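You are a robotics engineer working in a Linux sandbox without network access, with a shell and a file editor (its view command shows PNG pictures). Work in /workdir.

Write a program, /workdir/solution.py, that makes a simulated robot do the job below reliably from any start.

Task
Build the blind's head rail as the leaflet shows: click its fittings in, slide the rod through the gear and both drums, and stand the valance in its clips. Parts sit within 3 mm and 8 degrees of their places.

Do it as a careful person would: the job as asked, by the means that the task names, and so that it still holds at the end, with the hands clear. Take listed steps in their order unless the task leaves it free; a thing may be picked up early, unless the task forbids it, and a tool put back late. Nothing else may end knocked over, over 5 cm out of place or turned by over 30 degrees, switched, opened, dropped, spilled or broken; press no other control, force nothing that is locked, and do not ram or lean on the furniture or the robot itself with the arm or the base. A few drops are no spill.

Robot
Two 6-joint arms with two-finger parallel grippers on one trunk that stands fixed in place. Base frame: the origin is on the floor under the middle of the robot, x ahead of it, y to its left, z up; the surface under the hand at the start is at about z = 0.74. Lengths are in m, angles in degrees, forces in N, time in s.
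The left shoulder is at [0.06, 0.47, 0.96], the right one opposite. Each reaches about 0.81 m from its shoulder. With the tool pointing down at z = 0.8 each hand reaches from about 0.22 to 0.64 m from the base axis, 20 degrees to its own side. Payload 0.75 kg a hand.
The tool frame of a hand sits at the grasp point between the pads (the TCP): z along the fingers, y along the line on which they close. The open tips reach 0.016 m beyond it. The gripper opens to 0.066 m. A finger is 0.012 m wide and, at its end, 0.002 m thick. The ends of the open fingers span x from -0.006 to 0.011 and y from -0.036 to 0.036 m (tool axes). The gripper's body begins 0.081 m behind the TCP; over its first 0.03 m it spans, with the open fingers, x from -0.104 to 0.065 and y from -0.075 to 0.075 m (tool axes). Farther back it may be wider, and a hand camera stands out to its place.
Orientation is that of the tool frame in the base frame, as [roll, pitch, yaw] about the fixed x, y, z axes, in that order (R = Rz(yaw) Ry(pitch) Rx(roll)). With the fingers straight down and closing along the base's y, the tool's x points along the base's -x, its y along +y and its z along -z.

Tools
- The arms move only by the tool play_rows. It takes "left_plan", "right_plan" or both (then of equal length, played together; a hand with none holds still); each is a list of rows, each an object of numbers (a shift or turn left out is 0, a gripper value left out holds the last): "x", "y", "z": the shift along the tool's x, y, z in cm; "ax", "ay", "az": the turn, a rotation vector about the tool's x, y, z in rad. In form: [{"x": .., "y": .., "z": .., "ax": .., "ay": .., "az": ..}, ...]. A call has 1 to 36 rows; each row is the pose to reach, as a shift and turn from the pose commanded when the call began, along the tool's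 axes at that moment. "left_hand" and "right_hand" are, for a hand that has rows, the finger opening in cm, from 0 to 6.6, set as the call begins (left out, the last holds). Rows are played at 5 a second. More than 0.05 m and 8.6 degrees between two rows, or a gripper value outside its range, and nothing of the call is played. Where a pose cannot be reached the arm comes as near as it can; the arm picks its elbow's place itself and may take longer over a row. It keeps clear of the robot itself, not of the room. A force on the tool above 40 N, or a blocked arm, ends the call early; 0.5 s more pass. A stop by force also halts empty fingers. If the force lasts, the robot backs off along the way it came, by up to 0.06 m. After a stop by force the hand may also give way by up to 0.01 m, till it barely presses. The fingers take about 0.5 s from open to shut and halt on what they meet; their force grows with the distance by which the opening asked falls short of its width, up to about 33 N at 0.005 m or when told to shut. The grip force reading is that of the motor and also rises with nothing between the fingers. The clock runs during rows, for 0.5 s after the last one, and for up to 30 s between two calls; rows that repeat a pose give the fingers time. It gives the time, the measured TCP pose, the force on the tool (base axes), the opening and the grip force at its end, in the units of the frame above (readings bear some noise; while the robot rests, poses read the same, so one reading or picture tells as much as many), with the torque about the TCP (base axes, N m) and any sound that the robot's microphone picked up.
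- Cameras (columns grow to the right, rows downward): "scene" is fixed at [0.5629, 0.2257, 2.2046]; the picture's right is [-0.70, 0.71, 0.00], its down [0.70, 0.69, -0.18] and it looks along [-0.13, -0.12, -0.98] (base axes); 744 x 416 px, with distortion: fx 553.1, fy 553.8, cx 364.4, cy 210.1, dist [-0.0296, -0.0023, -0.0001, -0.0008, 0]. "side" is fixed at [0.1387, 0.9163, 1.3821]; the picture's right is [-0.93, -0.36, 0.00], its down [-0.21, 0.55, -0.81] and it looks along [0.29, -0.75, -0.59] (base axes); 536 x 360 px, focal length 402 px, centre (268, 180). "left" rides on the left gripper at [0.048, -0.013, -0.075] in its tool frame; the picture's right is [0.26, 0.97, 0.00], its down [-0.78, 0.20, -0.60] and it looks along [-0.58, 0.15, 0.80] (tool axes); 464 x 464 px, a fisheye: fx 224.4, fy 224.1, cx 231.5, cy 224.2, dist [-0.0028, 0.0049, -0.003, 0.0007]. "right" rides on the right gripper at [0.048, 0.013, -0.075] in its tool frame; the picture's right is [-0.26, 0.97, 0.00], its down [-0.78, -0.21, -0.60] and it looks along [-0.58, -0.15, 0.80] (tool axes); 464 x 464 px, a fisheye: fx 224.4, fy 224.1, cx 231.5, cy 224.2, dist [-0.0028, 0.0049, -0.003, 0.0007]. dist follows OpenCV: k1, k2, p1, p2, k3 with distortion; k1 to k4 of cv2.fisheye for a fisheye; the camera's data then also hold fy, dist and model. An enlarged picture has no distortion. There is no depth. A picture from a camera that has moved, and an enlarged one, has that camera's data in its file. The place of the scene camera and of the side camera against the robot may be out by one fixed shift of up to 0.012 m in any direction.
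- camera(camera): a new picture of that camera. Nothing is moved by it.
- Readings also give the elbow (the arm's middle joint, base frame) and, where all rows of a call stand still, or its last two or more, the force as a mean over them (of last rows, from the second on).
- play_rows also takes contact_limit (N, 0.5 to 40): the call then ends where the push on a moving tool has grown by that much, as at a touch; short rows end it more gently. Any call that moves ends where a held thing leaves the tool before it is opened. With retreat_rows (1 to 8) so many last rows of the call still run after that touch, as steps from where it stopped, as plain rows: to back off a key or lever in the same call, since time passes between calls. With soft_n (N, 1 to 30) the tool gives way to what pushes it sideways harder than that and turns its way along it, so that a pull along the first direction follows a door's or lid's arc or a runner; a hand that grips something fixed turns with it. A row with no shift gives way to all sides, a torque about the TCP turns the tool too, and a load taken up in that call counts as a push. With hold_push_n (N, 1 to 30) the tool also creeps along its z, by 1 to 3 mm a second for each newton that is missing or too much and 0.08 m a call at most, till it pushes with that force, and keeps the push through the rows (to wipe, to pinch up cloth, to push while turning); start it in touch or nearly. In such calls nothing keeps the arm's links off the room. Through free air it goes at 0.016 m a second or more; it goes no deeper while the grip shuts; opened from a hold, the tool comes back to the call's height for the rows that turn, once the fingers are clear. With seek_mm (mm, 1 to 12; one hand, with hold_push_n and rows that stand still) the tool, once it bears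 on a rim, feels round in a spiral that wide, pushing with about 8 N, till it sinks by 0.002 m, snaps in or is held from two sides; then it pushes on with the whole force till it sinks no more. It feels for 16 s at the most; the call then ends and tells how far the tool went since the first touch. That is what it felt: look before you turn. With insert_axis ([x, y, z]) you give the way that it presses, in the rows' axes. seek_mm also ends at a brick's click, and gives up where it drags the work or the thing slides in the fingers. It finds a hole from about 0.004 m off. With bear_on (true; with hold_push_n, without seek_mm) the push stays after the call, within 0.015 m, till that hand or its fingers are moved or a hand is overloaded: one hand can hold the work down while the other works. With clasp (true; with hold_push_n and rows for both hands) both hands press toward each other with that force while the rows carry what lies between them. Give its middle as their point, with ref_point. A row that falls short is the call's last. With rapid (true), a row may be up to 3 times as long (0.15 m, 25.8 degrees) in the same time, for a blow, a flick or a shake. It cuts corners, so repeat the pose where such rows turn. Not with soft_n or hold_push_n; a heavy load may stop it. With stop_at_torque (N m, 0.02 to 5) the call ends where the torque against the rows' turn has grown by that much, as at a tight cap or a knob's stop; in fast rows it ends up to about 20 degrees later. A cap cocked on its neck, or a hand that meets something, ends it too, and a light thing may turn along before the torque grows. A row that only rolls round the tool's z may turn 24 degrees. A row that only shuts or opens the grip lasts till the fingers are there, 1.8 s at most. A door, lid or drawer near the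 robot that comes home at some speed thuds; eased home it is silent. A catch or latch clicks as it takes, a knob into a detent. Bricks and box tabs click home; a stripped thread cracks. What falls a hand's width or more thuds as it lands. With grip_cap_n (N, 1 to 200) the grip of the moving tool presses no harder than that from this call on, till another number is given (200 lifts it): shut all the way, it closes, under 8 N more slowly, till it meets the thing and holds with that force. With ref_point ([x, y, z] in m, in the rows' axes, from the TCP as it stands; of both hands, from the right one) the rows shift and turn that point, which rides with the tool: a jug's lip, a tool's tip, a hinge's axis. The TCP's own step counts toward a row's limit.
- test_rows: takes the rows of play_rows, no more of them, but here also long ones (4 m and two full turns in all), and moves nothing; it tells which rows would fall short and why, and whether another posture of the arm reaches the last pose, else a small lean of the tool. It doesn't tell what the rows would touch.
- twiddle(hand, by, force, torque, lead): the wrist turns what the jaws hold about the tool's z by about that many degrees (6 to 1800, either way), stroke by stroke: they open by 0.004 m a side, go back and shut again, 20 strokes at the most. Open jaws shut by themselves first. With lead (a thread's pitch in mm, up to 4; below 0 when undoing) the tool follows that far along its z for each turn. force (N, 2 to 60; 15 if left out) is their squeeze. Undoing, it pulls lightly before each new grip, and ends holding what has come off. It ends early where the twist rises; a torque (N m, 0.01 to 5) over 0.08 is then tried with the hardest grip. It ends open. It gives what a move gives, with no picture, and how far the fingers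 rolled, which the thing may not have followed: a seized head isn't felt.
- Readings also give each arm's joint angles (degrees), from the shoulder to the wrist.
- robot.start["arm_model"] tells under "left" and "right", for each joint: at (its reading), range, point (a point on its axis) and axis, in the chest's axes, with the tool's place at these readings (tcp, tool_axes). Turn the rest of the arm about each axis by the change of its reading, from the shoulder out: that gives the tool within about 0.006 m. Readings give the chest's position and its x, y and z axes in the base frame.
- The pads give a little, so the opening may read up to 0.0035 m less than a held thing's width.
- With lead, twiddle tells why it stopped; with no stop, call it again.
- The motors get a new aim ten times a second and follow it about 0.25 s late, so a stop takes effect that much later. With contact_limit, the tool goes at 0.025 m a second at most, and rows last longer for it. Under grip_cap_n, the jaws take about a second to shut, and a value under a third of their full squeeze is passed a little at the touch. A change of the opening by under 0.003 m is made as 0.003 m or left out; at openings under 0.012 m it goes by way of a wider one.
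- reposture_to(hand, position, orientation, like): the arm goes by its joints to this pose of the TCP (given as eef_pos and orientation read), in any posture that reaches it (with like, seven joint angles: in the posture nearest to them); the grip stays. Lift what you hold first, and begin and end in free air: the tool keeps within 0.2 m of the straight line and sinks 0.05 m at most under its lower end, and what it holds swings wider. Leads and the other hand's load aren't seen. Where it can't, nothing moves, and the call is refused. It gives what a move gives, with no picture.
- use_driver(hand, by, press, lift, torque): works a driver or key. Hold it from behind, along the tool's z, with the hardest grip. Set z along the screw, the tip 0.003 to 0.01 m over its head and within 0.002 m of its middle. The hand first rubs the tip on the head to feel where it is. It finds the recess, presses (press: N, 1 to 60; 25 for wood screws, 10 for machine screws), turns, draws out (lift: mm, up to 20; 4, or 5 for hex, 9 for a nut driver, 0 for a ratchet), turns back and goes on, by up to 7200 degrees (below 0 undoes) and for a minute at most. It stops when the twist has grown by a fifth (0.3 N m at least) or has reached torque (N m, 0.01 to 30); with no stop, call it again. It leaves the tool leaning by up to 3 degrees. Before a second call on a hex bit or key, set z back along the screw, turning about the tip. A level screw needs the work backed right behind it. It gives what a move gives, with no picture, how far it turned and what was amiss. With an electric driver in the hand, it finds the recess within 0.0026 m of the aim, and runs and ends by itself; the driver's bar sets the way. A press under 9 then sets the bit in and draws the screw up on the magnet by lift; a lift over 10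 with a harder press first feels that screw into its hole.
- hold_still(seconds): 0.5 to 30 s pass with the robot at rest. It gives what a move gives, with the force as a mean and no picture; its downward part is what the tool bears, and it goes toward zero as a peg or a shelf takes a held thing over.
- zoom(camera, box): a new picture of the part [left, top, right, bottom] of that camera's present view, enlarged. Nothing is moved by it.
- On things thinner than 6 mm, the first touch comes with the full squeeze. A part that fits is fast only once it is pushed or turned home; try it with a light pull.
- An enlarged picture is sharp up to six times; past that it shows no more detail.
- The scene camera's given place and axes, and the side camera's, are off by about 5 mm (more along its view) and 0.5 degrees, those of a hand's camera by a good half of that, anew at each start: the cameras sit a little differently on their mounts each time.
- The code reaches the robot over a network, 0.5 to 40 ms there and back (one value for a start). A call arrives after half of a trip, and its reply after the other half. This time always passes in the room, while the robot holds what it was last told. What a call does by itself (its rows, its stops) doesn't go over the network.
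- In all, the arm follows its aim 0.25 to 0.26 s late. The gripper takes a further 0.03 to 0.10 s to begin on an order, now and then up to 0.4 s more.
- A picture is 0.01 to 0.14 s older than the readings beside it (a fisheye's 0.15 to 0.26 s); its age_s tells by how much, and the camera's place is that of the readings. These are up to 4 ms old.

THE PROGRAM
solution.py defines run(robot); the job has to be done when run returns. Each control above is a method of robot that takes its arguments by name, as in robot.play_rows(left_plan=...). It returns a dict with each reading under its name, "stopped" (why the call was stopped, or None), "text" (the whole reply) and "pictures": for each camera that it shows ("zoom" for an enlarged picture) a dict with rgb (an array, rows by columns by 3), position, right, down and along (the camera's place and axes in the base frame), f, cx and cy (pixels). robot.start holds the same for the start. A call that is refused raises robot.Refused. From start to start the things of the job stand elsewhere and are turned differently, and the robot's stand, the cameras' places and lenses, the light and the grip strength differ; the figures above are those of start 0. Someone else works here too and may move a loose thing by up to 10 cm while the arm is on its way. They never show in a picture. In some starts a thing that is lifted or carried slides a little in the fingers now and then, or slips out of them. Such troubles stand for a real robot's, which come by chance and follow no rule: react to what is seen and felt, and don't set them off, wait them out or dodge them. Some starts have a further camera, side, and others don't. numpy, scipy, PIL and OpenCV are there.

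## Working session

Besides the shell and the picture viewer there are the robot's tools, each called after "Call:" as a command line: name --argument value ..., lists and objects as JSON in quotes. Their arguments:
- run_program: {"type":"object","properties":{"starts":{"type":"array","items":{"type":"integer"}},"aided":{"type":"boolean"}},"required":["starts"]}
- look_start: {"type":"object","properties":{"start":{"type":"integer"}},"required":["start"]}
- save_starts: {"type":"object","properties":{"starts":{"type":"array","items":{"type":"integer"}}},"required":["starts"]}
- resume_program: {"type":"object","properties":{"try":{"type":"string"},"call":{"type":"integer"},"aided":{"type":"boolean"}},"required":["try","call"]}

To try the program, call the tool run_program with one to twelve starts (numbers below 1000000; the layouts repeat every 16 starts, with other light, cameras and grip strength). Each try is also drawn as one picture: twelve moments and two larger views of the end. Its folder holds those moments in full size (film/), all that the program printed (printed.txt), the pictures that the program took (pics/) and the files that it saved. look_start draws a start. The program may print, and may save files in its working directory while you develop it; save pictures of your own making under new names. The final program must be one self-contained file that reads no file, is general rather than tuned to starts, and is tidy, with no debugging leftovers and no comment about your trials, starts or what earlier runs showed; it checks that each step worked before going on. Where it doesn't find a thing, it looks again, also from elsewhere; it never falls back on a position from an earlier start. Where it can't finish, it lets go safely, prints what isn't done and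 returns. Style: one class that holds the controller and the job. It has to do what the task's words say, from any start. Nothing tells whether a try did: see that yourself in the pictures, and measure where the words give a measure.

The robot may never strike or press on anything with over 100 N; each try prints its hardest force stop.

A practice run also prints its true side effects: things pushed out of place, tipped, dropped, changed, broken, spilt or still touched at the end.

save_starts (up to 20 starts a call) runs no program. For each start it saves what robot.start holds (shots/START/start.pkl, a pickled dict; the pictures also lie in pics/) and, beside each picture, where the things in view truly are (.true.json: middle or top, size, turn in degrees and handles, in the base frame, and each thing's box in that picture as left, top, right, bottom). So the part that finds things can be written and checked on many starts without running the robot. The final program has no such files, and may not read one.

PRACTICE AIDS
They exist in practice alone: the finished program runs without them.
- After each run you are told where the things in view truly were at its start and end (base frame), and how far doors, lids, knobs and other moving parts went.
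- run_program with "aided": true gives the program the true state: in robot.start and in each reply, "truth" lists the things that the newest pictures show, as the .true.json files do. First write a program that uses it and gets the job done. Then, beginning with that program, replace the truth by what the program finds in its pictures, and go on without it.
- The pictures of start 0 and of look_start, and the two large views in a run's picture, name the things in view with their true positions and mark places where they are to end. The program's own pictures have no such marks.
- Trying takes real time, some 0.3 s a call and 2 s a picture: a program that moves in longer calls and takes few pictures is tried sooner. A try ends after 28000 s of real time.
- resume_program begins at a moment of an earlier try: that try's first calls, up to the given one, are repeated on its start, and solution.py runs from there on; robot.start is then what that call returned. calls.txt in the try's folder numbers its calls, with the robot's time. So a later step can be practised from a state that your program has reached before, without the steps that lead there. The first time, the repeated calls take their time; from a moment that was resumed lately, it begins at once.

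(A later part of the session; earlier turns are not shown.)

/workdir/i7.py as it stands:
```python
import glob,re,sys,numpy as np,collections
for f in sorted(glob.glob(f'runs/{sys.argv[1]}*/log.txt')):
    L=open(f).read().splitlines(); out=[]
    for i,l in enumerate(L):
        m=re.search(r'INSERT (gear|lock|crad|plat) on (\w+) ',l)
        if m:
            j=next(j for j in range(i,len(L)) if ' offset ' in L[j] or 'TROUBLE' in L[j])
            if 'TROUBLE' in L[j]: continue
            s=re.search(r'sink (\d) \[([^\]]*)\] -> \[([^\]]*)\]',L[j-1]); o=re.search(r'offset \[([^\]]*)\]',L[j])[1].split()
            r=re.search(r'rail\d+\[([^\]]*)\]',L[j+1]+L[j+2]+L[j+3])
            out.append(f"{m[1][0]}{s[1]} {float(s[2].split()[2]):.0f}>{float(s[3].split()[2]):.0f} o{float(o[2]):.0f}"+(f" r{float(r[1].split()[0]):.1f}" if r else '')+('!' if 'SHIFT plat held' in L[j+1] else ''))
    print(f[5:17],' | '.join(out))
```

```bash
cd /workdir && cat src/d_shapes.py src/m_class.py
```

```text
# ---------------------------------------------------------------- the gripper (mm, in the tool's frame)

TABLE = 0.74
OPEN = 0.066
DROP = 0.004                    # how far a thing may fall, where the fingers would meet the table before it does
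CRUISE = TABLE + 0.075          # the height at which the hand and its load pass over the work
TIP = shift(3.8, 0, 15.6)       # the middle between the fingertips


def finger_pieces():
    """The finger on the +y side of the shut gripper."""
    def corners(x, z, outer):
        return [(x, 0.098 * (15.65 - z) - 0.1, z), (x, outer, z)]

    front, back = corners(19.2, -38.5, 25.7), corners(-22.9, -44.6, 28.5)
    knuckle = [p for a in np.arange(24) * math.pi / 12
               for p in corners(21.1 + 7.8 * math.sin(a), 7.8 * math.cos(a) - 51.3, 24.2)]
    root = front + corners(-22.9, -44.6, 24.2) + corners(-26.3, -56, 24.2) + corners(21.1, -56, 24.2)
    return [np.vstack([box((-1.4, 9.0), (-0.1, 0.02), (15.65,)), front, back]), np.array(knuckle), np.array(root)]


def hand_probes():
    """Points on the hand's surface: their places, how they move with the opening, and the room that each needs."""
    def outline(x0, x1, y, z):
        xs, ys = (np.linspace(low, high, math.ceil((high - low) / 10) + 1) for low, high in ((x0, x1), (-y, y)))
        return np.vstack([box((x0, x1), ys, (z,)), box(xs[1:-1], (-y, y), (z,))])

    rows = []
    for depth in (0, 2, 4.5, 7, 10, 13, 16, 20, 24, 28, 33, 38, 44, 50, 57, 65, 74, 85):
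        x0, x1, y0, y1 = (np.interp(depth, (0, 54, 62, 85), side) for side in
                          ((-2, -21.5, -26, -27), (9.5, 21, 29, 27), (0, 5.3, 6, 6), (0.8, 26, 26, 24)))
        xs = np.linspace(x0, x1, 5)
        ring = [(x, y1) for x in xs] + [(x, y0) for x in xs[::2]] + [(x, (y0 + y1) / 2) for x in (x0, x1)]
        rows += [(x, side * y, 15.65 - depth, side / 2, max(depth - 25, 0) * 0.06) for x, y in ring for side in (1, -1)]
    body = [outline(-27, 27, 75, -81), outline(43, 65, 24, -73), outline(-104, -47, 21, -94),
            box((-27, 27), (-75, -38, 0, 38, 75), (-105,)), box((65,), (-24, -8, 8, 24), (-90,)),
            box((-104,), (-21, 0, 21), (-109, -125)), box((-35, 35), (-35, 35), (-140, -175, -215))]
    rows = np.array(rows + [(*point, 0, 5) for point in np.vstack(body)])
    return Record(points=rows[:, :3] * MM, spread=rows[:, 3:4] * Y, room=rows[:, 4] * MM)


def hand_points(tool, opening):
    return apply(tool, HAND.points + HAND.spread * opening)


def hand_room(tool, opening, obstacles, care=1.0):
    """How much room the hand has to spare in this pose."""
    points = hand_points(tool, opening)
    return (np.minimum(clearance(points, obstacles), points[:, 2] - TABLE + 1.5 * MM) - care * HAND.room).min()


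FINGERS = [solid([mirrored(piece, 1, side) for piece in finger_pieces()]) for side in (1, -1)]
FINGER_ROOTS = [solid([box((-24, 19), (-side * 6, side * 22), (-81, -54))], spacing=20) for side in (1, -1)]
PALM = solid([box((-27, 30), (-75, 75), (-110, -80))], spacing=20)
HAND = hand_probes()
ARM_BASES = [barrel([(835, 112), (960, 112)], side * 470, 60, 16)[:, ::-1] for side in (1, -1)]
PLATFORM = solid([box((-200, 185), (-605, 605), (780, 835)), *ARM_BASES], spacing=50)


# ---------------------------------------------------------------- the kit (mm; x along the rail, z up)

def both_ways(piece, x=-1, y=1):
    return [piece, mirrored(piece, x, y)]


def rail_pieces():
    ribs = (-220.6, -205.2, -187.2, -157.1, -121.8, -77.7, 77.7, 121.8, 150.1, 186.3, 205.2, 220.6)
    nubs = [x + side * 10.9 for x in (-139, 0, 139) for side in (1, -1)]
    return ([box((-222, 222), (-28.5, 28.5), (0, 1.9))] + both_ways(box((-222, 222), (26.1, 28.5), (0, 39.8)), 1, -1)
            + [box((x - 1, x + 1), (-15.1, 15.1), (1.9, 7.5)) for x in ribs]
            + [box((x - 1.5, x + 1.5), (-28.5, -26.1), (39.8, 42.5)) for x in nubs])


def rest_pieces():
    blocks = [((-13, 63), (0, 6)), ((-12.9, 8.6), (6, 16)), ((-12.9, -5.3), (6, 22.2)), ((5.3, 8.6), (6, 22.2)),
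              ((33.4, 39.4), (6, 25.8)), ((47.3, 53.4), (6, 25.8))]
    return [box((-110, 110), (15.2, 35), (0, 6))] + [p for ys, zs in blocks for p in both_ways(box((110, 130), ys, zs))]


def board_pieces():
    return ([box((-150, 150), (-30, 30), (0, 6)), box((-6, 144), (0, 1.8), (6, 40))]
            + [box((x - 12.5, x + 12.5), (y - 0.8, y + 0.8), (6, 8.6)) for x in (-115, -40) for y in (-12.8, 12.8)])


def cradle_pieces():
    post = prism((15, 20), [(7.55, 3.2), (20.1, 3.2), (20.1, 34.6), (11, 34.6), (7.55, 24.7)])
    return ([box((-20, 20), (-25, 25), (0, 3.2))] + both_ways(box((15, 20), (-7.55, 7.55), (3.2, 13.4)))
            + both_ways(post) + both_ways(mirrored(post, 1, -1)))


def clip_pieces():
    span = (-7.9, 7.9)
    return [prism(span, [(-3, 0), (0, 4.1), (0, 42), (-1.4, 42), (-3, 40.4)]), box(span, (0, 6.4), (38.2, 42)),
            prism(span, [(3.3, 38.2), (6.4, 38.2), (6.4, 26.1), (4.6, 26.1), (3.3, 28.6)]),
            box(span, (-13.1, -3), (0, 4.1)),
            prism(span, [(-13.1, 4.1), (-10, 4.1), (-10, 16.2), (-12, 21.2), (-13.1, 21.2)])]


def resting_poses(body, twins):
    """The poses in which the body can lie on a level top, the steadiest first."""
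    cells = np.random.default_rng(0).uniform(body.low, body.high, (4000, 3))
    middle = cells[piece_depths(body, cells).min(1) < 0].mean(0)
    planes, found = ConvexHull(body.corners).equations, []
    for plane in planes[np.argsort(-(planes[:, :3] @ middle + planes[:, 3]))]:
        down = plane[:3]
        if any((twin[:3, :3] @ down) @ other[2, :3] < -0.97 for _, other in found for twin in twins):
            continue
        forth = unit(np.cross(Y if abs(down[1]) < 0.8 else Z, -down))
        frame = pose((0, 0, -plane[3]), [forth, np.cross(-down, forth), -down])
        corners = apply(frame, body.corners)
        foot = ConvexHull(corners[corners[:, 2] < 0.01 * MM, :2]).equations
        margin = -(foot[:, :2] @ apply(frame, middle)[:2] + foot[:, 2]).max()
        if margin > 0.8 * MM:
            frame[:2, 3] = -apply(frame, body.centre)[:2]
            found.append((margin / apply(frame, middle)[2], frame))
    return [frame for _, frame in sorted(found, key=lambda one: -one[0])]


def kind(name, pieces, tint, fillet=0.0, spacing=1.0, twins=(), rolls=False, count=1, rests=None, usual=1, steady=1):
    """A kind of thing. Its twins are the turns about its middle that leave it looking the same.

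    It is mostly found in the first `usual` of its rests, and may be put down in the first `steady`.
    """
    body = solid(pieces, fillet, spacing)
    twins = [np.eye(4)] + [pose(body.centre) @ turn(axis, 180) @ pose(-body.centre) for axis in twins]
    return Record(name=name, body=body, tint=np.float32(tint), twins=twins, rolls=rolls, count=count, usual=usual,
                  steady=steady, long=body.radius > 0.1, rests=rests or resting_poses(body, twins))


# A tint is a list of shades: (brightness, red, blue) against the table in logarithms, then their spreads.
WHITE = [(0.6, -0.13, 0.09, 0.4, 0.05, 0.07)]
GREY = [(0.4, -0.18, 0.16, 0.35, 0.05, 0.06)]
CREAM = [(0.67, -0.1, -0.01, 0.3, 0.04, 0.06)]
BLUE = [(0.0, -0.58, 0.52, 0.45, 0.2, 0.16)]
WOOD = [(0.4, 0.065, -0.16, 0.25, 0.04, 0.08), (-0.35, 0.2, -0.38, 0.3, 0.05, 0.1)]
BLACK = [(-0.25, -0.125, 0.125, 0.35, 0.05, 0.06), (-1.15, -0.04, 0.06, 0.3, 0.08, 0.1)]
BRASS = [(0.1, 0.04, -0.6, 0.5, 0.07, 0.2)]
ORANGE = [(0.4, 0.01, -0.18, 0.25, 0.035, 0.06), (0.5, 0.14, -0.32, 0.25, 0.06, 0.2),
          (-0.1, 0.29, -0.7, 0.3, 0.05, 0.18), (-0.85, 0.41, -1.0, 0.35, 0.08, 0.22)]

LEVEL = [np.eye(4)]
RAIL = kind('head rail', rail_pieces(), WHITE, 0.3, 1.5, rests=LEVEL)
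REST = kind('rest', rest_pieces(), WOOD, 0.0, 1.5, rests=LEVEL)
BOARD = kind('board', board_pieces(), WOOD, 0.0, 1.5, rests=LEVEL)
LEAFLET = kind('leaflet', [prism((-210, 210), [(0, 0), (148, 257), (149, 256.4), (1, 0)])], WHITE, 0.0, 3.0,
               rests=LEVEL)
ROD = kind('tilt rod', [barrel([(-176, 1.5), (-168, 3.2), (168, 3.2), (176, 1.5)], sides=16)], GREY, 0.0, 1.5,
           rolls=True, rests=[shift(z=3)])
VALANCE = kind('valance', [box((-225, 225), (-3, 3), (0, 52))], WHITE, 0.3, 1.5, (Z,), rests=LEVEL)
GEAR = kind('tilt gear', [box((-13, 13), (-25, 25), (0, 8.4)), barrel([(-13, 13), (13, 13)], 0, 20.6)]
            + both_ways(box((-11.2, 11.2), (10.7, 22.8), (8.4, 28.8)), 1, -1), GREY, 0.8, twins=(Z,), steady=3)
LOCK = kind('cord lock', [box((-16, 16), (-25, 25), (0, 8.3))] + both_ways(box((12.3, 16), (-20, 20), (8.3, 31.7)))
            + both_ways(barrel([(-12.3, 4.8), (12.3, 4.8)], 8.1, 23.6, 16), 1, -1), BLACK + BRASS, 0.5,
            twins=(Z,), steady=3)
CRADLE = kind('drum cradle', cradle_pieces(), CREAM, 0.3, twins=(Z,), count=2, steady=3)
DRUM = kind('ladder drum', [barrel([(-20, 7), (20, 7)]), barrel([(-13.5, 11.6), (-12, 13), (12, 13), (13.5, 11.6)])],
            BLUE, twins=(X, Y, Z), rolls=True, count=2, rests=[shift(z=13), shift(z=20) @ turn(Y, 90)])
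COVER = kind('drum cover', [box((-21, 21), (-22, 22), (7.3, 9.7)), box((-4.9, 4.9), (-14.7, 14.7), (9.7, 19.8))]
             + both_ways(prism((15, 20), [(-9.2, 7.3), (9.2, 7.3), (-7, 0), (7, 0)])), GREY, 0.3, twins=(Z,), count=2)
PLATE = kind('end plate', [box((-5.5, 5.5), (-25.5, 25.5), (0, 36.7))], BLACK, 0.3, twins=(X, Y, Z), count=2, steady=3)
PLATE.rests.insert(1, PLATE.rests[0] @ PLATE.twins[3])
CLIP = kind('valance clip', clip_pieces(), ORANGE, 0.2, 0.7, count=3, usual=2, steady=2)
CLIP.rests.sort(key=lambda rest: -abs(rest[2, 0]))
FITTINGS = [GEAR, LOCK, CRADLE, DRUM, COVER, PLATE, CLIP]


# ---------------------------------------------------------------- how the parts can be held, and where they go

def grips(kind, pinches):
    """All ways to hold a thing, from pinches given as (middle, closing axis, width, cost).

    Each way has the tool's pose in the thing's frame, with the fingertips a little past the pinch's middle.
    It costs more if a finger that strays a little would snag on the thing.
    """
    found = {}
    for middle, axis, width, cost in pinches:
        for twin, side, angle in itertools.product(kind.twins, (1, -1), np.arange(0, 360, 7.5)):
            closing = side * twin[:3, :3] @ axis
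            forth = rotation(closing * angle * DEG) @ np.roll(axis, 1)
            tool = pose(apply(twin, np.array(middle) * MM) + 3 * MM * forth,
                        np.array([np.cross(closing, forth), closing, forth]).T) @ inverse(TIP)
            points = hand_points(tool, width * MM)
            if piece_depths(kind.body, points).min() > -0.5 * MM:
                strays = [points + 2.5 * MM * way for way in (*np.eye(3), *-np.eye(3)) if not way @ axis]
                snags = piece_depths(kind.body, np.vstack(strays)).min() < -0.5 * MM
                found[tuple(np.round(tool, 4).flat)] = tool, width * MM, cost + 2 * snags
    tools, widths, costs = map(np.array, zip(*found.values()))
    return Record(tools=tools, widths=widths, costs=costs, twists=np.zeros((len(tools), 3)))


def twisted(ways):
    """These grips with the fingers askew on the thing: not fit for placing it exactly, but they reach more."""
    rows = []
    for tool, width, cost in zip(ways.tools, ways.widths, ways.costs):
        for roll, degrees in itertools.product((1, 2), (-38, -26, -16, -8, 8, 16, 26, 38)):
            twist, angle = np.roll(tool[:3, 1], roll) * degrees * DEG, abs(degrees) * DEG
            span = (width + 0.01 * math.sin(angle)) / math.cos(angle)
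            if span < OPEN - 5 * MM:
                askew = nudge(tool @ TIP, (0, 0, 0, *twist)) @ inverse(TIP)
                rows.append((askew, span, cost + 2 + abs(degrees) / 8, twist @ tool[:3, :3]))
    return Record(**dict(zip(('tools', 'widths', 'costs', 'twists'), map(np.array, zip(*rows)))))


GEAR.grips = grips(GEAR, [((0, 0, 14), X, 26, 0), ((0, 0, 27), X, 26, 0.6), ((0, 0, 19), Y, 45.6, 0)])
LOCK.grips = grips(LOCK, [((0, 0, 18), X, 32, 0), ((0, 0, 26), X, 32, 0.4), ((0, 0, 6.5), Y, 50, 1)])
CRADLE.grips = grips(CRADLE, [((0, 0, 13), X, 40, 0), ((0, 13, 20), X, 40, 0.7), ((0, 14.5, 28), X, 40, 1.2),
                              ((17.5, 0, 18), Y, 40.2, 2)])
DRUM.grips = grips(DRUM, [((0, 0, 0), Y, 26, 0), ((4.5, 0, 0), Y, 26, 0.5), ((0, 0, 0), X, 40, 2)])
COVER.grips = grips(COVER, [((0, 0, 16), X, 9.8, 0), ((0, 0, 16), Y, 29.4, 0.3), ((0, 0, 18), X, 9.8, 0.8),
                            ((0, 0, 18), Y, 29.4, 1), ((0, 0, 8.5), Y, 44, 1.5), ((0, 0, 6), X, 42, 2)])
PLATE.grips = grips(PLATE, [((0, 0, 22), X, 11, 0), ((0, 0, 30), X, 11, 0.4), ((0, 0, 18.35), Y, 51, 0.3),
                            ((1.5, 0, 22), Y, 51, 0), ((0, 0, 18.35), Z, 36.7, 0.5)])
CLIP.grips = grips(CLIP, [((0, 1.7, 34), Y, 9.4, 0), ((2, 1.7, 36), Y, 9.4, 0.3), ((-2, 1.7, 36), Y, 9.4, 0.3),
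                          ((0, -6.55, 11), Y, 13.1, 1), ((0, -1, 21), Z, 42, 2), ((0, -7, 6), X, 15.8, 5),
                          ((0, -7, 10), X, 15.8, 5), ((0, 3, 38), X, 15.8, 5)])
VALANCE.grips = grips(VALANCE, [((x, 0, 45), Y, 6, x / 60) for x in (24, 45, 66)])
RAIL.grips = grips(RAIL, [((x, -27.3, 34), Y, 2.4, abs(x) / 60) for x in (-90, -60, -30, 30, 60, 90)])


def rod_grips(places, rolls, leans, depths):
    """Ways to hold the rod from above, leaning toward its rear end, with the fingertips so far past its axis."""
    ways = np.array(list(itertools.product(places, rolls, leans, depths)))
    tools = [shift(x) @ turn(X, roll) @ turn(Y, -lean) @ DOWN @ shift(z=depth) @ inverse(TIP)
             for x, roll, lean, depth in ways]
    return Record(tools=np.array(tools), widths=np.full(len(ways), 6 * MM), twists=np.zeros((len(ways), 3)),
                  costs=np.abs(ways[:, 0] + 25) / 100 + max(depths) - ways[:, 3])


ROD.grips = rod_grips((0, -25, -50), range(-45, 46, 15), range(0, 46, 5), (4, 2, 1))


def presses(spots, ways=range(0, 360, 30)):
    """Poses in which the shut fingers press down on these spots of the rail, leaning in these ways."""
    turns = [turn(Z, way) @ turn(Y, lean) @ turn(Z, yaw) @ DOWN
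             for way in ways for lean in range(0, 46, 9) for yaw in range(0, 360, 15)]
    return np.array([shift(x, y, z + 5.2 * abs(tool[2, 0])) @ tool @ inverse(TIP)
                     for x, y, z in spots for tool in turns])


# The rail is held down by the right cover's knob, or by its floor near the right end.
RAIL_HOLDS = presses([(99.8, 0, 50.4), (213, 0, 1.9), (193, 0, 1.9), (193, 16, 1.9), (211, 18, 1.9)], range(-90, 1, 15))
# The shut fingers push the rod in these poses about its rear end.
ROD_PUSHES = np.array([turn(X, roll) @ turn(Y, -lean) @ turn(Z, 90 * side) @ DOWN @ shift(0, 3 * side, 6.5)
                       for roll in range(-30, 31, 5) for lean in (5, 10, 15) for side in (1, -1)]) @ inverse(TIP)
ROD_TIP, ROD_AXIS = 176, 23.7
HOLES = (-185, -120, 80)        # where the holes of the gear and of the drums begin along the rail
SLOTS = [(ROD, REST, shift(0, 0, 19)), (VALANCE, REST, shift(0, 43.3, 6)), (VALANCE, RAIL, shift(0, -35, 5.7))]
# A clip can wait on the board's fin for a new grip.
ON_FIN = [shift(x, 0.9, 6) @ turn(Z, yaw) @ shift(y=-1.9) for x in range(15, 130, 18) for yaw in (0, 180)]
FIN_GATES = ((34, -2), (8, 0))
DRUM_DROP = 5                   # a drum is let go this far above its seat, which leaves the fingers more room


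def leaflet_steps():
    """Each step has a kind of thing, its seat on the rail, and the gates on its way down to there.

    A gate is a narrow gap: how high above its seat the thing is when it gets there, and how far aside it should be.
    """
    inside = ((37, 0), (4.5, 0))
    rows = [('the', GEAR, (-172.2, 0, 3), inside), ('the', LOCK, (168.2, 0, 3), inside)]
    for kind, z, gates in ((CRADLE, 3, inside), (DRUM, 23.8, ((16, 0),)), (COVER, 30.6, ((7, 0),))):
        rows += [('the left', kind, (-99.8, 0, z), gates), ('the right', kind, (99.8, 0, z), gates)]
    rows += [('the', ROD, (-24, 0, ROD_AXIS), ())]
    rows += [('the left', PLATE, (-213, 0, 3), inside), ('the right', PLATE, (213, 0, 3), inside)]
    for which, x in (('the left', -139), ('the middle', 0), ('the right', 139)):
        rows += [(which, CLIP, (x, -28.5, 1.6), ((38, -2), (13, 0)))]
    rows += [('the', VALANCE, (0, -35, 5.7), ((38, -3), (17, 0.5)))]
    return [Record(name=f'{which} {kind.name}', kind=kind, seat=shift(*place), gates=gates,
                   clicks=kind not in (DRUM, ROD, VALANCE))
            for which, kind, place, gates in rows]


STEPS = leaflet_steps()


# ---------------------------------------------------------------- the job

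JOINT_PLAY = np.array([0.04, 0.04, 0.05, 0.08, 0.08, 0.1]) * DEG
ARM_DOUBT = np.concatenate([np.array([1.6, 0.8, 0.8, 3, 3, 3]) * DEG, JOINT_PLAY, (3, 3, 3, 0.3, 0.3, 0) * DOUBT_UNITS])
FEELERS = [(0, 0), (0, 0), (1, 0), (-1, 0), (0, 1), (0, -1)]        # where to aim, try after try, at a gap
# An end plate fills the rail's width, so it goes in one corner first, comes up against that wall, and is straightened
# along it. A row is: mm across the rail, mm above the rim, and degrees of tilt.
CORNER_FIRST = np.vstack([(-2.5, 11, -14), np.linspace((-2.5, 0, -14), (3, -1.5, -14), 7),
                          np.linspace((3, -2, -12), (3, -4, -4), 5), np.linspace((2.6, -5, -3), (1.5, -8, 0), 4)])
# A view is: metres along the rail, reach, height, and the hand's roll, pitch and spin.
CALIBRATION_VIEWS = [(-0.2, 0.42, 0.24, 0, 0, 0), (0, 0.52, 0.19, -20, -15, -130), (-0.1, 0.36, 0.17, 20, -25, -40),
                     (-0.25, 0.5, 0.16, 15, 10, 60), (-0.05, 0.45, 0.18, -15, -20, 150)]


class HeadRailJob:
    """Drives both arms, keeps track of where everything is, and builds the head rail."""

    def __init__(self, robot):
        self.robot, self.clicks, self.mishaps, self.target, self.disturbed = robot, 0, [], DOWN, False
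        self.covariance, self.nodes = np.zeros((0, 0)), []
        self.arms = [Record(name=name, side=side, at=self.grow(ARM_DOUBT), errors=np.zeros(18), joints=np.zeros(6),
                            chain=arm_chain(robot.start['arm_model'][name], robot.start['chest position']),
                            drag=FRICTION.copy(), opening=OPEN, held=None, gripped=0, parked=False, bearing=False,
                            finger_views=0, lens=robot.start['pictures'][name])
                     for name, side in (('left', 1), ('right', -1))]
        self.read(robot.start)
        for arm in self.arms:
            mount = inverse(arm.reading) @ camera_pose(robot.start['pictures'][arm.name])
            arm.camera = self.add_node(mount, arm, (3, 3, 3, 0.3, 0.3, 0.3))
        self.scene = self.add_node(pose(robot.start['pictures']['scene']['position'], np.array([-Y, -X, -Z]).T), None,
                                   (7, 7, 10, 0.5, 0.5, 0.5))
        somewhere = pose((0.35, 0.15, TABLE))
        self.things = [self.add_node(somewhere, None, np.zeros(6), kind=kind, lost=True, step=None, found=1)
                       for kind in [RAIL, BOARD, REST, LEAFLET, ROD, VALANCE, *FITTINGS] for _ in range(kind.count)]
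        self.rail = self.thing_of(RAIL)

    # ------------------------------------------------------------ driving the arms

    def read(self, reply):
        """Takes in a reply's readings; the joint angles are sharpened by the finer reading of the tool's pose."""
        weight = np.array([1 / (0.05 * MM)] * 3 + [1 / (0.04 * DEG)] * 3)
        for arm in self.arms:
            if arm.name + '_eef_pos' in reply:
                axes = Rotation.from_euler('xyz', reply[arm.name + '_orientation'], degrees=True).as_matrix()
                arm.reading = pose(reply[arm.name + '_eef_pos'], axes)
                q = np.array(reply[arm.name + '_joint angles'])[USED_JOINTS] * arm.chain.signs * DEG
                rates = joint_rates(arm.chain, q, arm.reading[:3, 3]) * weight[:, None]
                miss = gap(arm.reading, forward(arm.chain, q)) * weight
                self.note_joints(arm, q + np.linalg.solve(rates.T @ rates + np.eye(6) * weight[3] ** 2, rates.T @ miss))
                arm.width = reply[arm.name + '_grip_width']
        heard = ' '.join(line for line in reply['text'].splitlines() if line.startswith('heard'))
        self.clicks += heard.count('snap') - heard.count('pop')
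        return reply

    def take_over(self, arm):
        """Sets the arm's aim to where it stands, so that the commanded pose is known again."""
        arm.aim = arm.joints - sag(arm.chain, arm.joints)
        arm.command, like = forward(arm.chain, arm.aim), np.zeros(7)
        like[USED_JOINTS] = arm.aim * arm.chain.signs / DEG
        angles = Rotation.from_matrix(arm.command[:3, :3]).as_euler('xyz', degrees=True)
        try:
            self.read(self.robot.reposture_to(hand=arm.name, position=arm.command[:3, 3].tolist(),
                                              orientation=angles.tolist(), like=like.tolist()))
        except self.robot.Refused:
            arm.aim, arm.command = arm.joints, arm.reading

    def play(self, arm, aims, opening=None):
        """Sends the motors through these joint aims. Raises RuntimeError if the robot stops on the way."""
        steps, aim, command = [], arm.aim, arm.command
        for goal in aims:
            goal = np.clip(goal, arm.chain.low + 0.3 * DEG, arm.chain.high - 0.3 * DEG)
            count = 1
            while True:
                between = [aim + (goal - aim) * (k + 1) / count for k in range(count)]
                frames = [forward(arm.chain, q) for q in between]
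                moves = np.array([gap(b, a) for a, b in zip([command] + frames, frames)])
                excess = max(np.linalg.norm(moves[:, :3], axis=1).max() / 0.04,
                             np.linalg.norm(moves[:, 3:], axis=1).max() / (8 * DEG),
                             np.abs(goal - aim).max() / count / (10 * DEG))
                if excess <= 1:
                    break
                count = math.ceil(count * excess)
            steps += zip(between, frames)
            aim, command = goal, frames[-1]
        if opening is not None:
            arm.opening = min(max(opening, 0.0), OPEN)
        while steps:
            rows, back = [], inverse(arm.command)
            while steps and len(rows) < 36:
                step = gap(back @ steps[0][1], np.eye(4))
                if np.linalg.norm(step[3:]) > 165 * DEG:
                    break
                rows.append(dict(zip(('x', 'y', 'z', 'ax', 'ay', 'az'), (step * (100, 100, 100, 1, 1, 1)).tolist())))
                arm.aim, arm.command = steps.pop(0)
            order = {arm.name + '_plan': rows}
            if opening is not None:
                order[arm.name + '_hand'], opening = float(100 * arm.opening), None
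            reply = self.read(self.robot.play_rows(**order))
            stopped = reply['stopped'] or ('out of reach' in reply['text'] and 'out of reach')
            if stopped:
                if 'left the tool' in stopped:
                    arm.gripped = math.inf
                self.take_over(arm)
                raise RuntimeError(f'the {arm.name} arm was stopped: {stopped}')

    def follow(self, arm, path, opening=None, rest=1):
        """Moves through these joint readings, with each aim set ahead by the joint's friction and sag."""
        aims, before, lead, arm.bearing = [], arm.joints, np.zeros(6), False
        for q in path:
            lead = np.clip(lead + 8 * (q - before), -FRICTION, arm.drag)
            aims.append(q + lead - sag(arm.chain, q))
            before = q
        self.play(arm, aims + aims[-1:] * rest + [aims[-1] - lead], opening)

    def trace(self, arm, tools, point=None, opening=None):
        """Moves the tool through these poses, with most care for one of its points.

        The big joints stick, so those that would hardly move are left at rest and the wrist makes up for them.
        """
        path, start = self.joints_for(arm, np.array(tools)), arm.joints
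        short = gap(self.tool_at(arm, np.clip(path[-1], arm.chain.low, arm.chain.high)) @ TIP, tools[-1] @ TIP)[:3]
        if np.linalg.norm(short) > 5 * MM and tools[-1][2, 3] < self.place(arm)[2, 3] - 5 * MM:
            raise RuntimeError(f'the {arm.name} arm does not reach down there')
        rates = joint_rates(arm.chain, path[-1], apply(tools[-1], TIP[:3, 3] if point is None else point))
        idle = (np.arange(6) < 3) & (np.abs(path - start).max(0) * np.linalg.norm(rates[:3], axis=0) < 2 * MM)
        rates *= np.array([1, 1, 0.4, 0.03, 0.03, 0.1])[:, None]
        path[:, ~idle] += (path - start)[:, idle] @ (np.linalg.pinv(rates[:, ~idle]) @ rates[:, idle]).T
        path[:, idle] = start[idle]
        self.follow(arm, path, opening)
        if path[-1, 1] - start[1] > 1.5 * DEG and abs(path[-1, 1] - arm.joints[1]) < 0.45 * DEG:
            arm.drag[1] = np.clip(arm.drag[1] + 0.5 * (path[-1, 1] - arm.joints[1]), 0.4 * DEG, DEG)

    def glide(self, arm, tool, step=12 * MM, point=None, opening=None):
        """Moves the tool straight to this pose, by this much in each row and gently at the end."""
        here = self.place(arm)
        way = gap(tool, here)
        count = math.ceil(max(np.linalg.norm(way[:3]) / step, np.linalg.norm(way[3:]) / (5 * DEG), 1))
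        shares = (*(np.arange(1, count) / count), 1 - 0.3 / count, 1)
        self.trace(arm, [nudge(here, way * share) for share in shares], point, opening)

    def sink(self, arm, tool, step, point=None):
        """Lines the tool up over this pose, then lowers it plumb into it."""
        for _ in range(3):
            height = gap(self.place(arm), tool)[2]
            miss = self.joints_for(arm, pose(height * Z) @ tool) - arm.joints
            if np.abs(miss[[0, 2]] * (0.5, 0.4)).max() < 1.5 * MM and abs(miss[5]) < DEG:
                break
            self.trace(arm, [pose(height * Z) @ tool], point)
        heights = np.linspace(height, 0, math.ceil(abs(height) / step) + 1)
        self.trace(arm, [pose(up * Z) @ tool for up in heights], point)

    def set_fingers(self, arm, opening):
        self.play(arm, [arm.aim] * 3, opening)

    def bear_down(self, arm, force, point):
        """Builds up this downward force at a point, from where the arm stands. It stays till the arm is moved."""
        start = arm.joints - sag(arm.chain, arm.joints)
        torques = -force * joint_rates(arm.chain, arm.joints, point)[2]
        self.play(arm, [start + GIVE * torques * min(k / 5, 1) for k in range(1, 8)])
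        arm.bearing = True

    def ease(self, arm):
        self.follow(arm, [arm.joints], rest=0)
```

Call:
run_program --starts '[48,49,50,51,53,54]' --aided true

```text
start 48: the program ran to its end; ended at 2101 s after 1008 calls; force stops 0; side effects: none; picture: runs/038_start48/film.png
truly, at the start (base frame, m): head rail middle [0.52, 0.11, 0.761], turned -90.0 degrees; ladder drum middle [0.374, -0.014, 0.753], turned 166.0 degrees; ladder drum middle [0.318, 0.22, 0.753], turned -87.0 degrees; tilt rod middle [0.59, 0.122, 0.759], turned -87.0 degrees; valance middle [0.633, 0.124, 0.772], turned -87.0 degrees; tilt gear middle [0.423, 0.43, 0.753], turned -68.0 degrees; cord lock middle [0.546, -0.302, 0.756], turned -121.0 degrees; drum cradle middle [0.508, 0.479, 0.757], turned 2.0 degrees; drum cover middle [0.388, -0.107, 0.75], turned -49.0 degrees; end plate middle [0.493, -0.199, 0.745], turned 130.0 degrees; drum cradle middle [0.412, 0.539, 0.757], turned -33.0 degrees; drum cover middle [0.406, -0.225, 0.75], turned 82.0 degrees; end plate middle [0.307, -0.063, 0.745], turned 61.0 degrees; valance clip middle [0.43, 0.279, 0.751], turned 1.0 degrees; valance clip middle [0.448, 0.006, 0.748], turned -170.0 degrees; valance clip middle [0.315, 0.088, 0.748], turned -75.0 degrees
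truly, at the end (base frame, m): head rail middle [0.516, 0.082, 0.761], turned -90.0 degrees; ladder drum middle [0.516, -0.019, 0.764], turned -91.0 degrees; tilt rod middle [0.59, 0.122, 0.759], turned -87.0 degrees; valance middle [0.633, 0.124, 0.772], turned -87.0 degrees; tilt gear middle [0.516, 0.254, 0.76], turned 90.0 degrees; cord lock middle [0.516, -0.086, 0.759], turned -91.0 degrees; drum cradle middle [0.516, -0.018, 0.761], turned 90.0 degrees; drum cover middle [0.365, -0.053, 0.751], turned 134.0 degrees; end plate middle [0.516, 0.294, 0.762], turned -90.0 degrees; drum cradle middle [0.516, 0.182, 0.761], turned 90.0 degrees; drum cover middle [0.516, 0.182, 0.782], turned -89.0 degrees; end plate middle [0.516, -0.131, 0.762], turned 90.0 degrees; valance clip middle [0.484, 0.082, 0.763], turned -90.0 degrees; valance clip middle [0.484, -0.056, 0.763], turned -90.0 degrees; valance clip middle [0.484, 0.22, 0.763], turned -90.0 degrees

start 49: the program ran to its end; ended at 2450 s after 1234 calls; force stops 0; side effects: none; picture: runs/038_start49/film.png
truly, at the start (base frame, m): head rail middle [0.432, 0.08, 0.761], turned -90.0 degrees; ladder drum middle [0.267, 0.499, 0.753], turned 69.0 degrees; ladder drum middle [0.345, -0.011, 0.753], turned 161.0 degrees; tilt rod middle [0.493, 0.119, 0.759], turned -90.0 degrees; valance middle [0.536, 0.119, 0.772], turned -90.0 degrees; tilt gear middle [0.341, 0.539, 0.753], turned 69.0 degrees; cord lock middle [0.265, -0.087, 0.756], turned -141.0 degrees; drum cradle middle [0.539, 0.409, 0.757], turned -53.0 degrees; drum cover middle [0.368, -0.186, 0.75], turned -90.0 degrees; end plate middle [0.277, -0.297, 0.745], turned 101.0 degrees; drum cradle middle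 [0.222, 0.652, 0.757], turned 105.0 degrees; drum cover middle [0.433, -0.207, 0.75], turned 106.0 degrees; end plate middle [0.583, -0.188, 0.745], turned 9.0 degrees; valance clip middle [0.21, 0.101, 0.748], turned -105.0 degrees; valance clip middle [0.568, -0.074, 0.748], turned 16.0 degrees; valance clip middle [0.243, 0.36, 0.748], turned 126.0 degrees
truly, at the end (base frame, m): head rail middle [0.425, 0.077, 0.761], turned -91.0 degrees; ladder drum middle [0.427, 0.177, 0.764], turned -91.0 degrees; ladder drum middle [0.423, -0.024, 0.764], turned -91.0 degrees; tilt rod middle [0.492, 0.119, 0.759], turned -90.0 degrees; valance middle [0.306, 0.579, 0.766], turned 120.0 degrees; tilt gear middle [0.429, 0.249, 0.76], turned 88.0 degrees; cord lock middle [0.422, -0.091, 0.759], turned 88.0 degrees; drum cradle middle [0.428, 0.177, 0.761], turned 88.0 degrees; drum cover middle [0.428, 0.177, 0.782], turned 89.0 degrees; end plate middle [0.421, -0.135, 0.762], turned -91.0 degrees; drum cradle middle [0.423, -0.023, 0.761], turned -91.0 degrees; drum cover middle [0.402, -0.204, 0.751], turned 147.0 degrees; end plate middle [0.43, 0.29, 0.762], turned -91.0 degrees; valance clip middle [0.396, 0.216, 0.763], turned -91.0 degrees; valance clip middle [0.39, -0.06, 0.763], turned -91.0 degrees; valance clip middle [0.393, 0.078, 0.763], turned -92.0 degrees

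start 50: the program ran to its end; ended at 2088 s after 1120 calls; force stops 0; side effects: none; picture: runs/038_start50/film.png
truly, at the start (base frame, m): head rail middle [0.518, 0.245, 0.761], turned -90.0 degrees; ladder drum middle [0.308, 0.348, 0.753], turned 124.0 degrees; ladder drum middle [0.301, 0.587, 0.753], turned 116.0 degrees; tilt rod middle [0.595, 0.229, 0.759], turned -89.0 degrees; valance middle [0.638, 0.23, 0.772], turned -89.0 degrees; tilt gear middle [0.659, 0.51, 0.753], turned 76.0 degrees; cord lock middle [0.466, -0.087, 0.756], turned -53.0 degrees; drum cradle middle [0.441, 0.692, 0.757], turned 148.0 degrees; drum cover middle [0.322, -0.144, 0.75], turned 132.0 degrees; end plate middle [0.642, -0.085, 0.745], turned 7.0 degrees; drum cradle middle [0.352, 0.687, 0.757], turned -159.0 degrees; drum cover middle [0.328, 0.029, 0.75], turned 22.0 degrees; end plate middle [0.358, 0.128, 0.745], turned 96.0 degrees; valance clip middle [0.329, 0.221, 0.748], turned 20.0 degrees; valance clip middle [0.423, 0.566, 0.748], turned -25.0 degrees; valance clip middle [0.448, 0.326, 0.751], turned -21.0 degrees
truly, at the end (base frame, m): head rail middle [0.538, 0.224, 0.761], turned -86.0 degrees; ladder drum middle [0.531, 0.323, 0.764], turned 93.0 degrees; ladder drum middle [0.544, 0.123, 0.764], turned 94.0 degrees; tilt rod middle [0.536, 0.248, 0.763], turned -86.0 degrees; valance middle [0.638, 0.23, 0.772], turned -89.0 degrees; tilt gear middle [0.526, 0.395, 0.76], turned 94.0 degrees; cord lock middle [0.549, 0.056, 0.759], turned -85.0 degrees; drum cradle middle [0.531, 0.323, 0.761], turned 94.0 degrees; drum cover middle [0.545, 0.124, 0.782], turned 94.0 degrees; end plate middle [0.699, -0.08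, 0.745], turned -117.0 degrees; drum cradle middle [0.545, 0.124, 0.761], turned 94.0 degrees; drum cover middle [0.531, 0.323, 0.782], turned 94.0 degrees; end plate middle [0.523, 0.436, 0.762], turned 93.0 degrees; valance clip middle [0.515, 0.084, 0.763], turned -87.0 degrees; valance clip middle [0.496, 0.359, 0.763], turned -87.0 degrees; valance clip middle [0.505, 0.221, 0.763], turned -86.0 degrees

start 51: the program ran to its end; ended at 2557 s after 1293 calls; force stops 0; side effects: none; picture: runs/038_start51/film.png
truly, at the start (base frame, m): head rail middle [0.42, 0.06, 0.761], turned -90.0 degrees; ladder drum middle [0.214, 0.336, 0.753], turned 1.0 degrees; ladder drum middle [0.228, 0.199, 0.753], turned -100.0 degrees; tilt rod middle [0.478, 0.06, 0.759], turned -90.0 degrees; valance middle [0.521, 0.061, 0.772], turned -90.0 degrees; tilt gear middle [0.523, 0.439, 0.753], turned -3.0 degrees; cord lock middle [0.328, -0.071, 0.756], turned -21.0 degrees; drum cradle middle [0.404, 0.565, 0.757], turned 120.0 degrees; drum cover middle [0.407, -0.23, 0.75], turned -102.0 degrees; end plate middle [0.583, -0.171, 0.745], turned 156.0 degrees; drum cradle middle [0.282, 0.356, 0.757], turned -151.0 degrees; drum cover middle [0.208, -0.12, 0.75], turned 170.0 degrees; end plate middle [0.263, -0.229, 0.745], turned -150.0 degrees; valance clip middle [0.245, 0.057, 0.753], turned -163.0 degrees; valance clip middle [0.33, -0.148, 0.748], turned 40.0 degrees; valance clip middle [0.348, 0.158, 0.748], turned -57.0 degrees
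truly, at the end (base frame, m): head rail middle [0.441, 0.059, 0.761], turned -90.0 degrees; ladder drum middle [0.442, 0.159, 0.764], turned -91.0 degrees; ladder drum middle [0.44, -0.042, 0.764], turned -90.0 degrees; tilt rod middle [0.481, 0.06, 0.759], turned -90.0 degrees; valance middle [0.525, 0.06, 0.772], turned -90.0 degrees; tilt gear middle [0.442, 0.231, 0.76], turned -91.0 degrees; cord lock middle [0.44, -0.109, 0.759], turned -90.0 degrees; drum cradle middle [0.442, 0.159, 0.761], turned -90.0 degrees; drum cover middle [0.358, -0.228, 0.75], turned -127.0 degrees; end plate middle [0.443, 0.271, 0.762], turned 89.0 degrees; drum cradle middle [0.44, -0.041, 0.761], turned -90.0 degrees; drum cover middle [0.442, 0.159, 0.782], turned 90.0 degrees; end plate middle [0.439, -0.154, 0.762], turned 90.0 degrees; valance clip middle [0.409, 0.059, 0.763], turned -90.0 degrees; valance clip middle [0.41, 0.197, 0.763], turned -90.0 degrees; valance clip middle [0.389, 0.084, 0.749], turned 90.0 degrees

start 53: the program ran to its end; ended at 2808 s after 1442 calls; force stops 0; side effects: none; picture: runs/038_start53/film.png
truly, at the start (base frame, m): head rail middle [0.415, 0.265, 0.761], turned -91.0 degrees; ladder drum middle [0.347, 0.5, 0.753], turned 70.0 degrees; ladder drum middle [0.217, 0.359, 0.753], turned -172.0 degrees; tilt rod middle [0.486, 0.158, 0.759], turned -88.0 degrees; valance middle [0.529, 0.16, 0.772], turned -88.0 degrees; tilt gear middle [0.281, 0.54, 0.753], turned -101.0 degrees; cord lock middle [0.284, -0.239, 0.756], turned -11.0 degrees; drum cradle middle [0.27, 0.658, 0.757], turned -64.0 degrees; drum cover middle [0.211, 0.227, 0.75], turned 73.0 degrees; end plate middle [0.407, -0.254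, 0.745], turned 144.0 degrees; drum cradle middle [0.43, 0.593, 0.757], turned -81.0 degrees; drum cover middle [0.31, -0.142, 0.75], turned 33.0 degrees; end plate middle [0.507, -0.182, 0.745], turned 145.0 degrees; valance clip middle [0.288, 0.412, 0.754], turned 140.0 degrees; valance clip middle [0.456, -0.079, 0.748], turned 69.0 degrees; valance clip middle [0.26, -0.023, 0.748], turned 126.0 degrees
truly, at the end (base frame, m): head rail middle [0.449, 0.268, 0.761], turned -100.0 degrees; ladder drum middle [0.467, 0.365, 0.764], turned 80.0 degrees; ladder drum middle [0.432, 0.17, 0.764], turned 80.0 degrees; tilt rod middle [0.495, 0.159, 0.759], turned -92.0 degrees; valance middle [0.538, 0.157, 0.772], turned -92.0 degrees; tilt gear middle [0.479, 0.437, 0.76], turned -100.0 degrees; cord lock middle [0.42, 0.102, 0.759], turned 80.0 degrees; drum cradle middle [0.432, 0.169, 0.761], turned 80.0 degrees; drum cover middle [0.25, 0.195, 0.75], turned 111.0 degrees; end plate middle [0.412, 0.058, 0.762], turned 80.0 degrees; drum cradle middle [0.466, 0.366, 0.761], turned -100.0 degrees; drum cover middle [0.466, 0.366, 0.782], turned -100.0 degrees; end plate middle [0.486, 0.477, 0.762], turned 79.0 degrees; valance clip middle [0.417, 0.273, 0.763], turned -100.0 degrees; valance clip middle [0.393, 0.137, 0.763], turned -100.0 degrees; valance clip middle [0.441, 0.409, 0.763], turned -100.0 degrees

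start 54: the program ran to its end; ended at 5487 s after 2894 calls; force stops 0; side effects: none; picture: runs/038_start54/film.png
truly, at the start (base frame, m): head rail middle [0.52, 0.06, 0.761], turned -90.0 degrees; ladder drum middle [0.531, 0.522, 0.753], turned -159.0 degrees; ladder drum middle [0.45, 0.097, 0.753], turned -98.0 degrees; tilt rod middle [0.591, 0.134, 0.759], turned -92.0 degrees; valance middle [0.634, 0.132, 0.772], turned -92.0 degrees; tilt gear middle [0.405, 0.328, 0.753], turned -6.0 degrees; cord lock middle [0.537, -0.255, 0.756], turned 113.0 degrees; drum cradle middle [0.519, 0.594, 0.757], turned 94.0 degrees; drum cover middle [0.437, -0.215, 0.75], turned 115.0 degrees; end plate middle [0.444, -0.105, 0.745], turned 166.0 degrees; drum cradle middle [0.536, 0.361, 0.757], turned 179.0 degrees; drum cover middle [0.453, -0.036, 0.75], turned -92.0 degrees; end plate middle [0.334, -0.108, 0.745], turned -19.0 degrees; valance clip middle [0.687, 0.107, 0.748], turned 14.0 degrees; valance clip middle [0.456, 0.21, 0.748], turned 77.0 degrees; valance clip middle [0.318, 0.187, 0.748], turned -155.0 degrees
truly, at the end (base frame, m): head rail middle [0.516, 0.022, 0.761], turned -90.0 degrees; ladder drum middle [0.516, -0.077, 0.764], turned 90.0 degrees; ladder drum middle [0.517, 0.121, 0.764], turned -90.0 degrees; tilt rod middle [0.591, 0.134, 0.759], turned -93.0 degrees; valance middle [0.634, 0.132, 0.772], turned -93.0 degrees; tilt gear middle [0.517, 0.194, 0.76], turned 89.0 degrees; cord lock middle [0.515, -0.146, 0.759], turned 90.0 degrees; drum cradle middle [0.517, 0.122, 0.761], turned -90.0 degrees; drum cover middle [0.517, 0.122, 0.782], turned -90.0 degrees; end plate middle [0.517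, 0.235, 0.762], turned 89.0 degrees; drum cradle middle [0.516, -0.078, 0.761], turned 90.0 degrees; drum cover middle [0.45, 0.01, 0.75], turned 95.0 degrees; end plate middle [0.515, -0.19, 0.762], turned -90.0 degrees; valance clip middle [0.687, 0.107, 0.748], turned 14.0 degrees; valance clip middle [0.484, 0.022, 0.763], turned -91.0 degrees; valance clip middle [0.485, 0.16, 0.763], turned -90.0 degrees
```

```bash
cd /workdir && for s in 48 49 50 51 53 54; do echo "== $s"; grep -n -E "DROP|FAILED|TROUBLE|Traceback|real" runs/038_start$s/log.txt | cut -c1-150 | awk '{ $1=""; print }' | uniq -c | head -70 | cut -c1-130; done > /tmp/o.txt; wc /tmp/o.txt; grep -E "==|FAILED|real" /tmp/o.txt; python3 i7.py 038
```

```text
  224  2232 12709 /tmp/o.txt
== 48
      1  c599 FAILED the right drum cover
      1  c1008 real 2872.7951827049255 cpu 339.776321789
== 49
      1  c540 FAILED the right drum cover
      1  c1234 real 3342.491269350052 cpu 423.257922088
== 50
      1  c798 FAILED the right end plate
      1  c1120 real 3075.7381584644318 cpu 337.61940073
== 51
      1  c595 FAILED the right drum cover
      1  c1289 FAILED the right valance clip
      1  c1293 real 3684.0068397521973 cpu 602.959834791
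== 53
      1  c668 FAILED the right drum cover
      1  c1442 real 4015.9172143936157 cpu 526.120566681
== 54
      1  c1438 FAILED the right drum cover
      1  c2892 FAILED the right valance clip
      1  c2894 real 8047.822368383408 cpu 675.409816433
038_start48/ g2 11>-2 o29 r-0.3 | l2 9>0 o31 r-0.1 | c3 12>4 o35 r0.3 | c3 11>-3 o28 r-0.1 | p1 8>-2 o26 r-0.6 | p3 6>-2 o29 r-1.3
038_start49/ g1 12>1 o32 r0.4 | l4 8>2 o33 r0.0 | c4 10>1 o32 r-0.1 | c1 12>6 o37 r-1.0 | p4 9>0 o30 r-2.3 | p1 8>-2 o36 r-2.0 | p4 11>-0 o26 r0.2
038_start50/ g1 9>-0 o31 r0.2 | l1 12>-3 o28 r0.1 | c1 11>-0 o31 r-0.1 | c1 10>3 o34 r0.5 | p4 10>1 o37 r1.7 | p2 8>-0 o30 r-1.1
038_start51/ g2 11>1 o32 r-0.7 | l1 11>-1 o30 r-0.3 | c1 11>0 o31 r-0.3 | c4 12>-2 o30 r-0.2 | p1 9>-0 o28 r-0.4 | p1 11>1 o36 r1.4 | p3 12>-0 o26 r0.8
038_start53/ g1 9>-0 o31 r0.2 | l1 9>-1 o30 r-0.0 | c1 11>-0 o31 r-0.8 | c4 12>6 o37 r0.4 | p1 10>-1 o28 r1.1 | p4 12>-0 o34 r2.3! | p1 10>-0 o35 r0.3 | p1 11>-0 o28 r-1.4 | p3 9>0 o29 r-0.9 | p4 9>-0 o29 r-1.2
038_start54/ g4 8>-0 o31 r-0.5 | l1 10>1 o32 r-0.3 | c1 14>1 o32 r0.1 | c1 11>0 o31 r0.4 | p2 12>0 o36 r0.6 | p4 7>1 o35 r-0.1 | p1 8>1 o38 r-2.8 | p3 10>-2 o27 r-0.8
```

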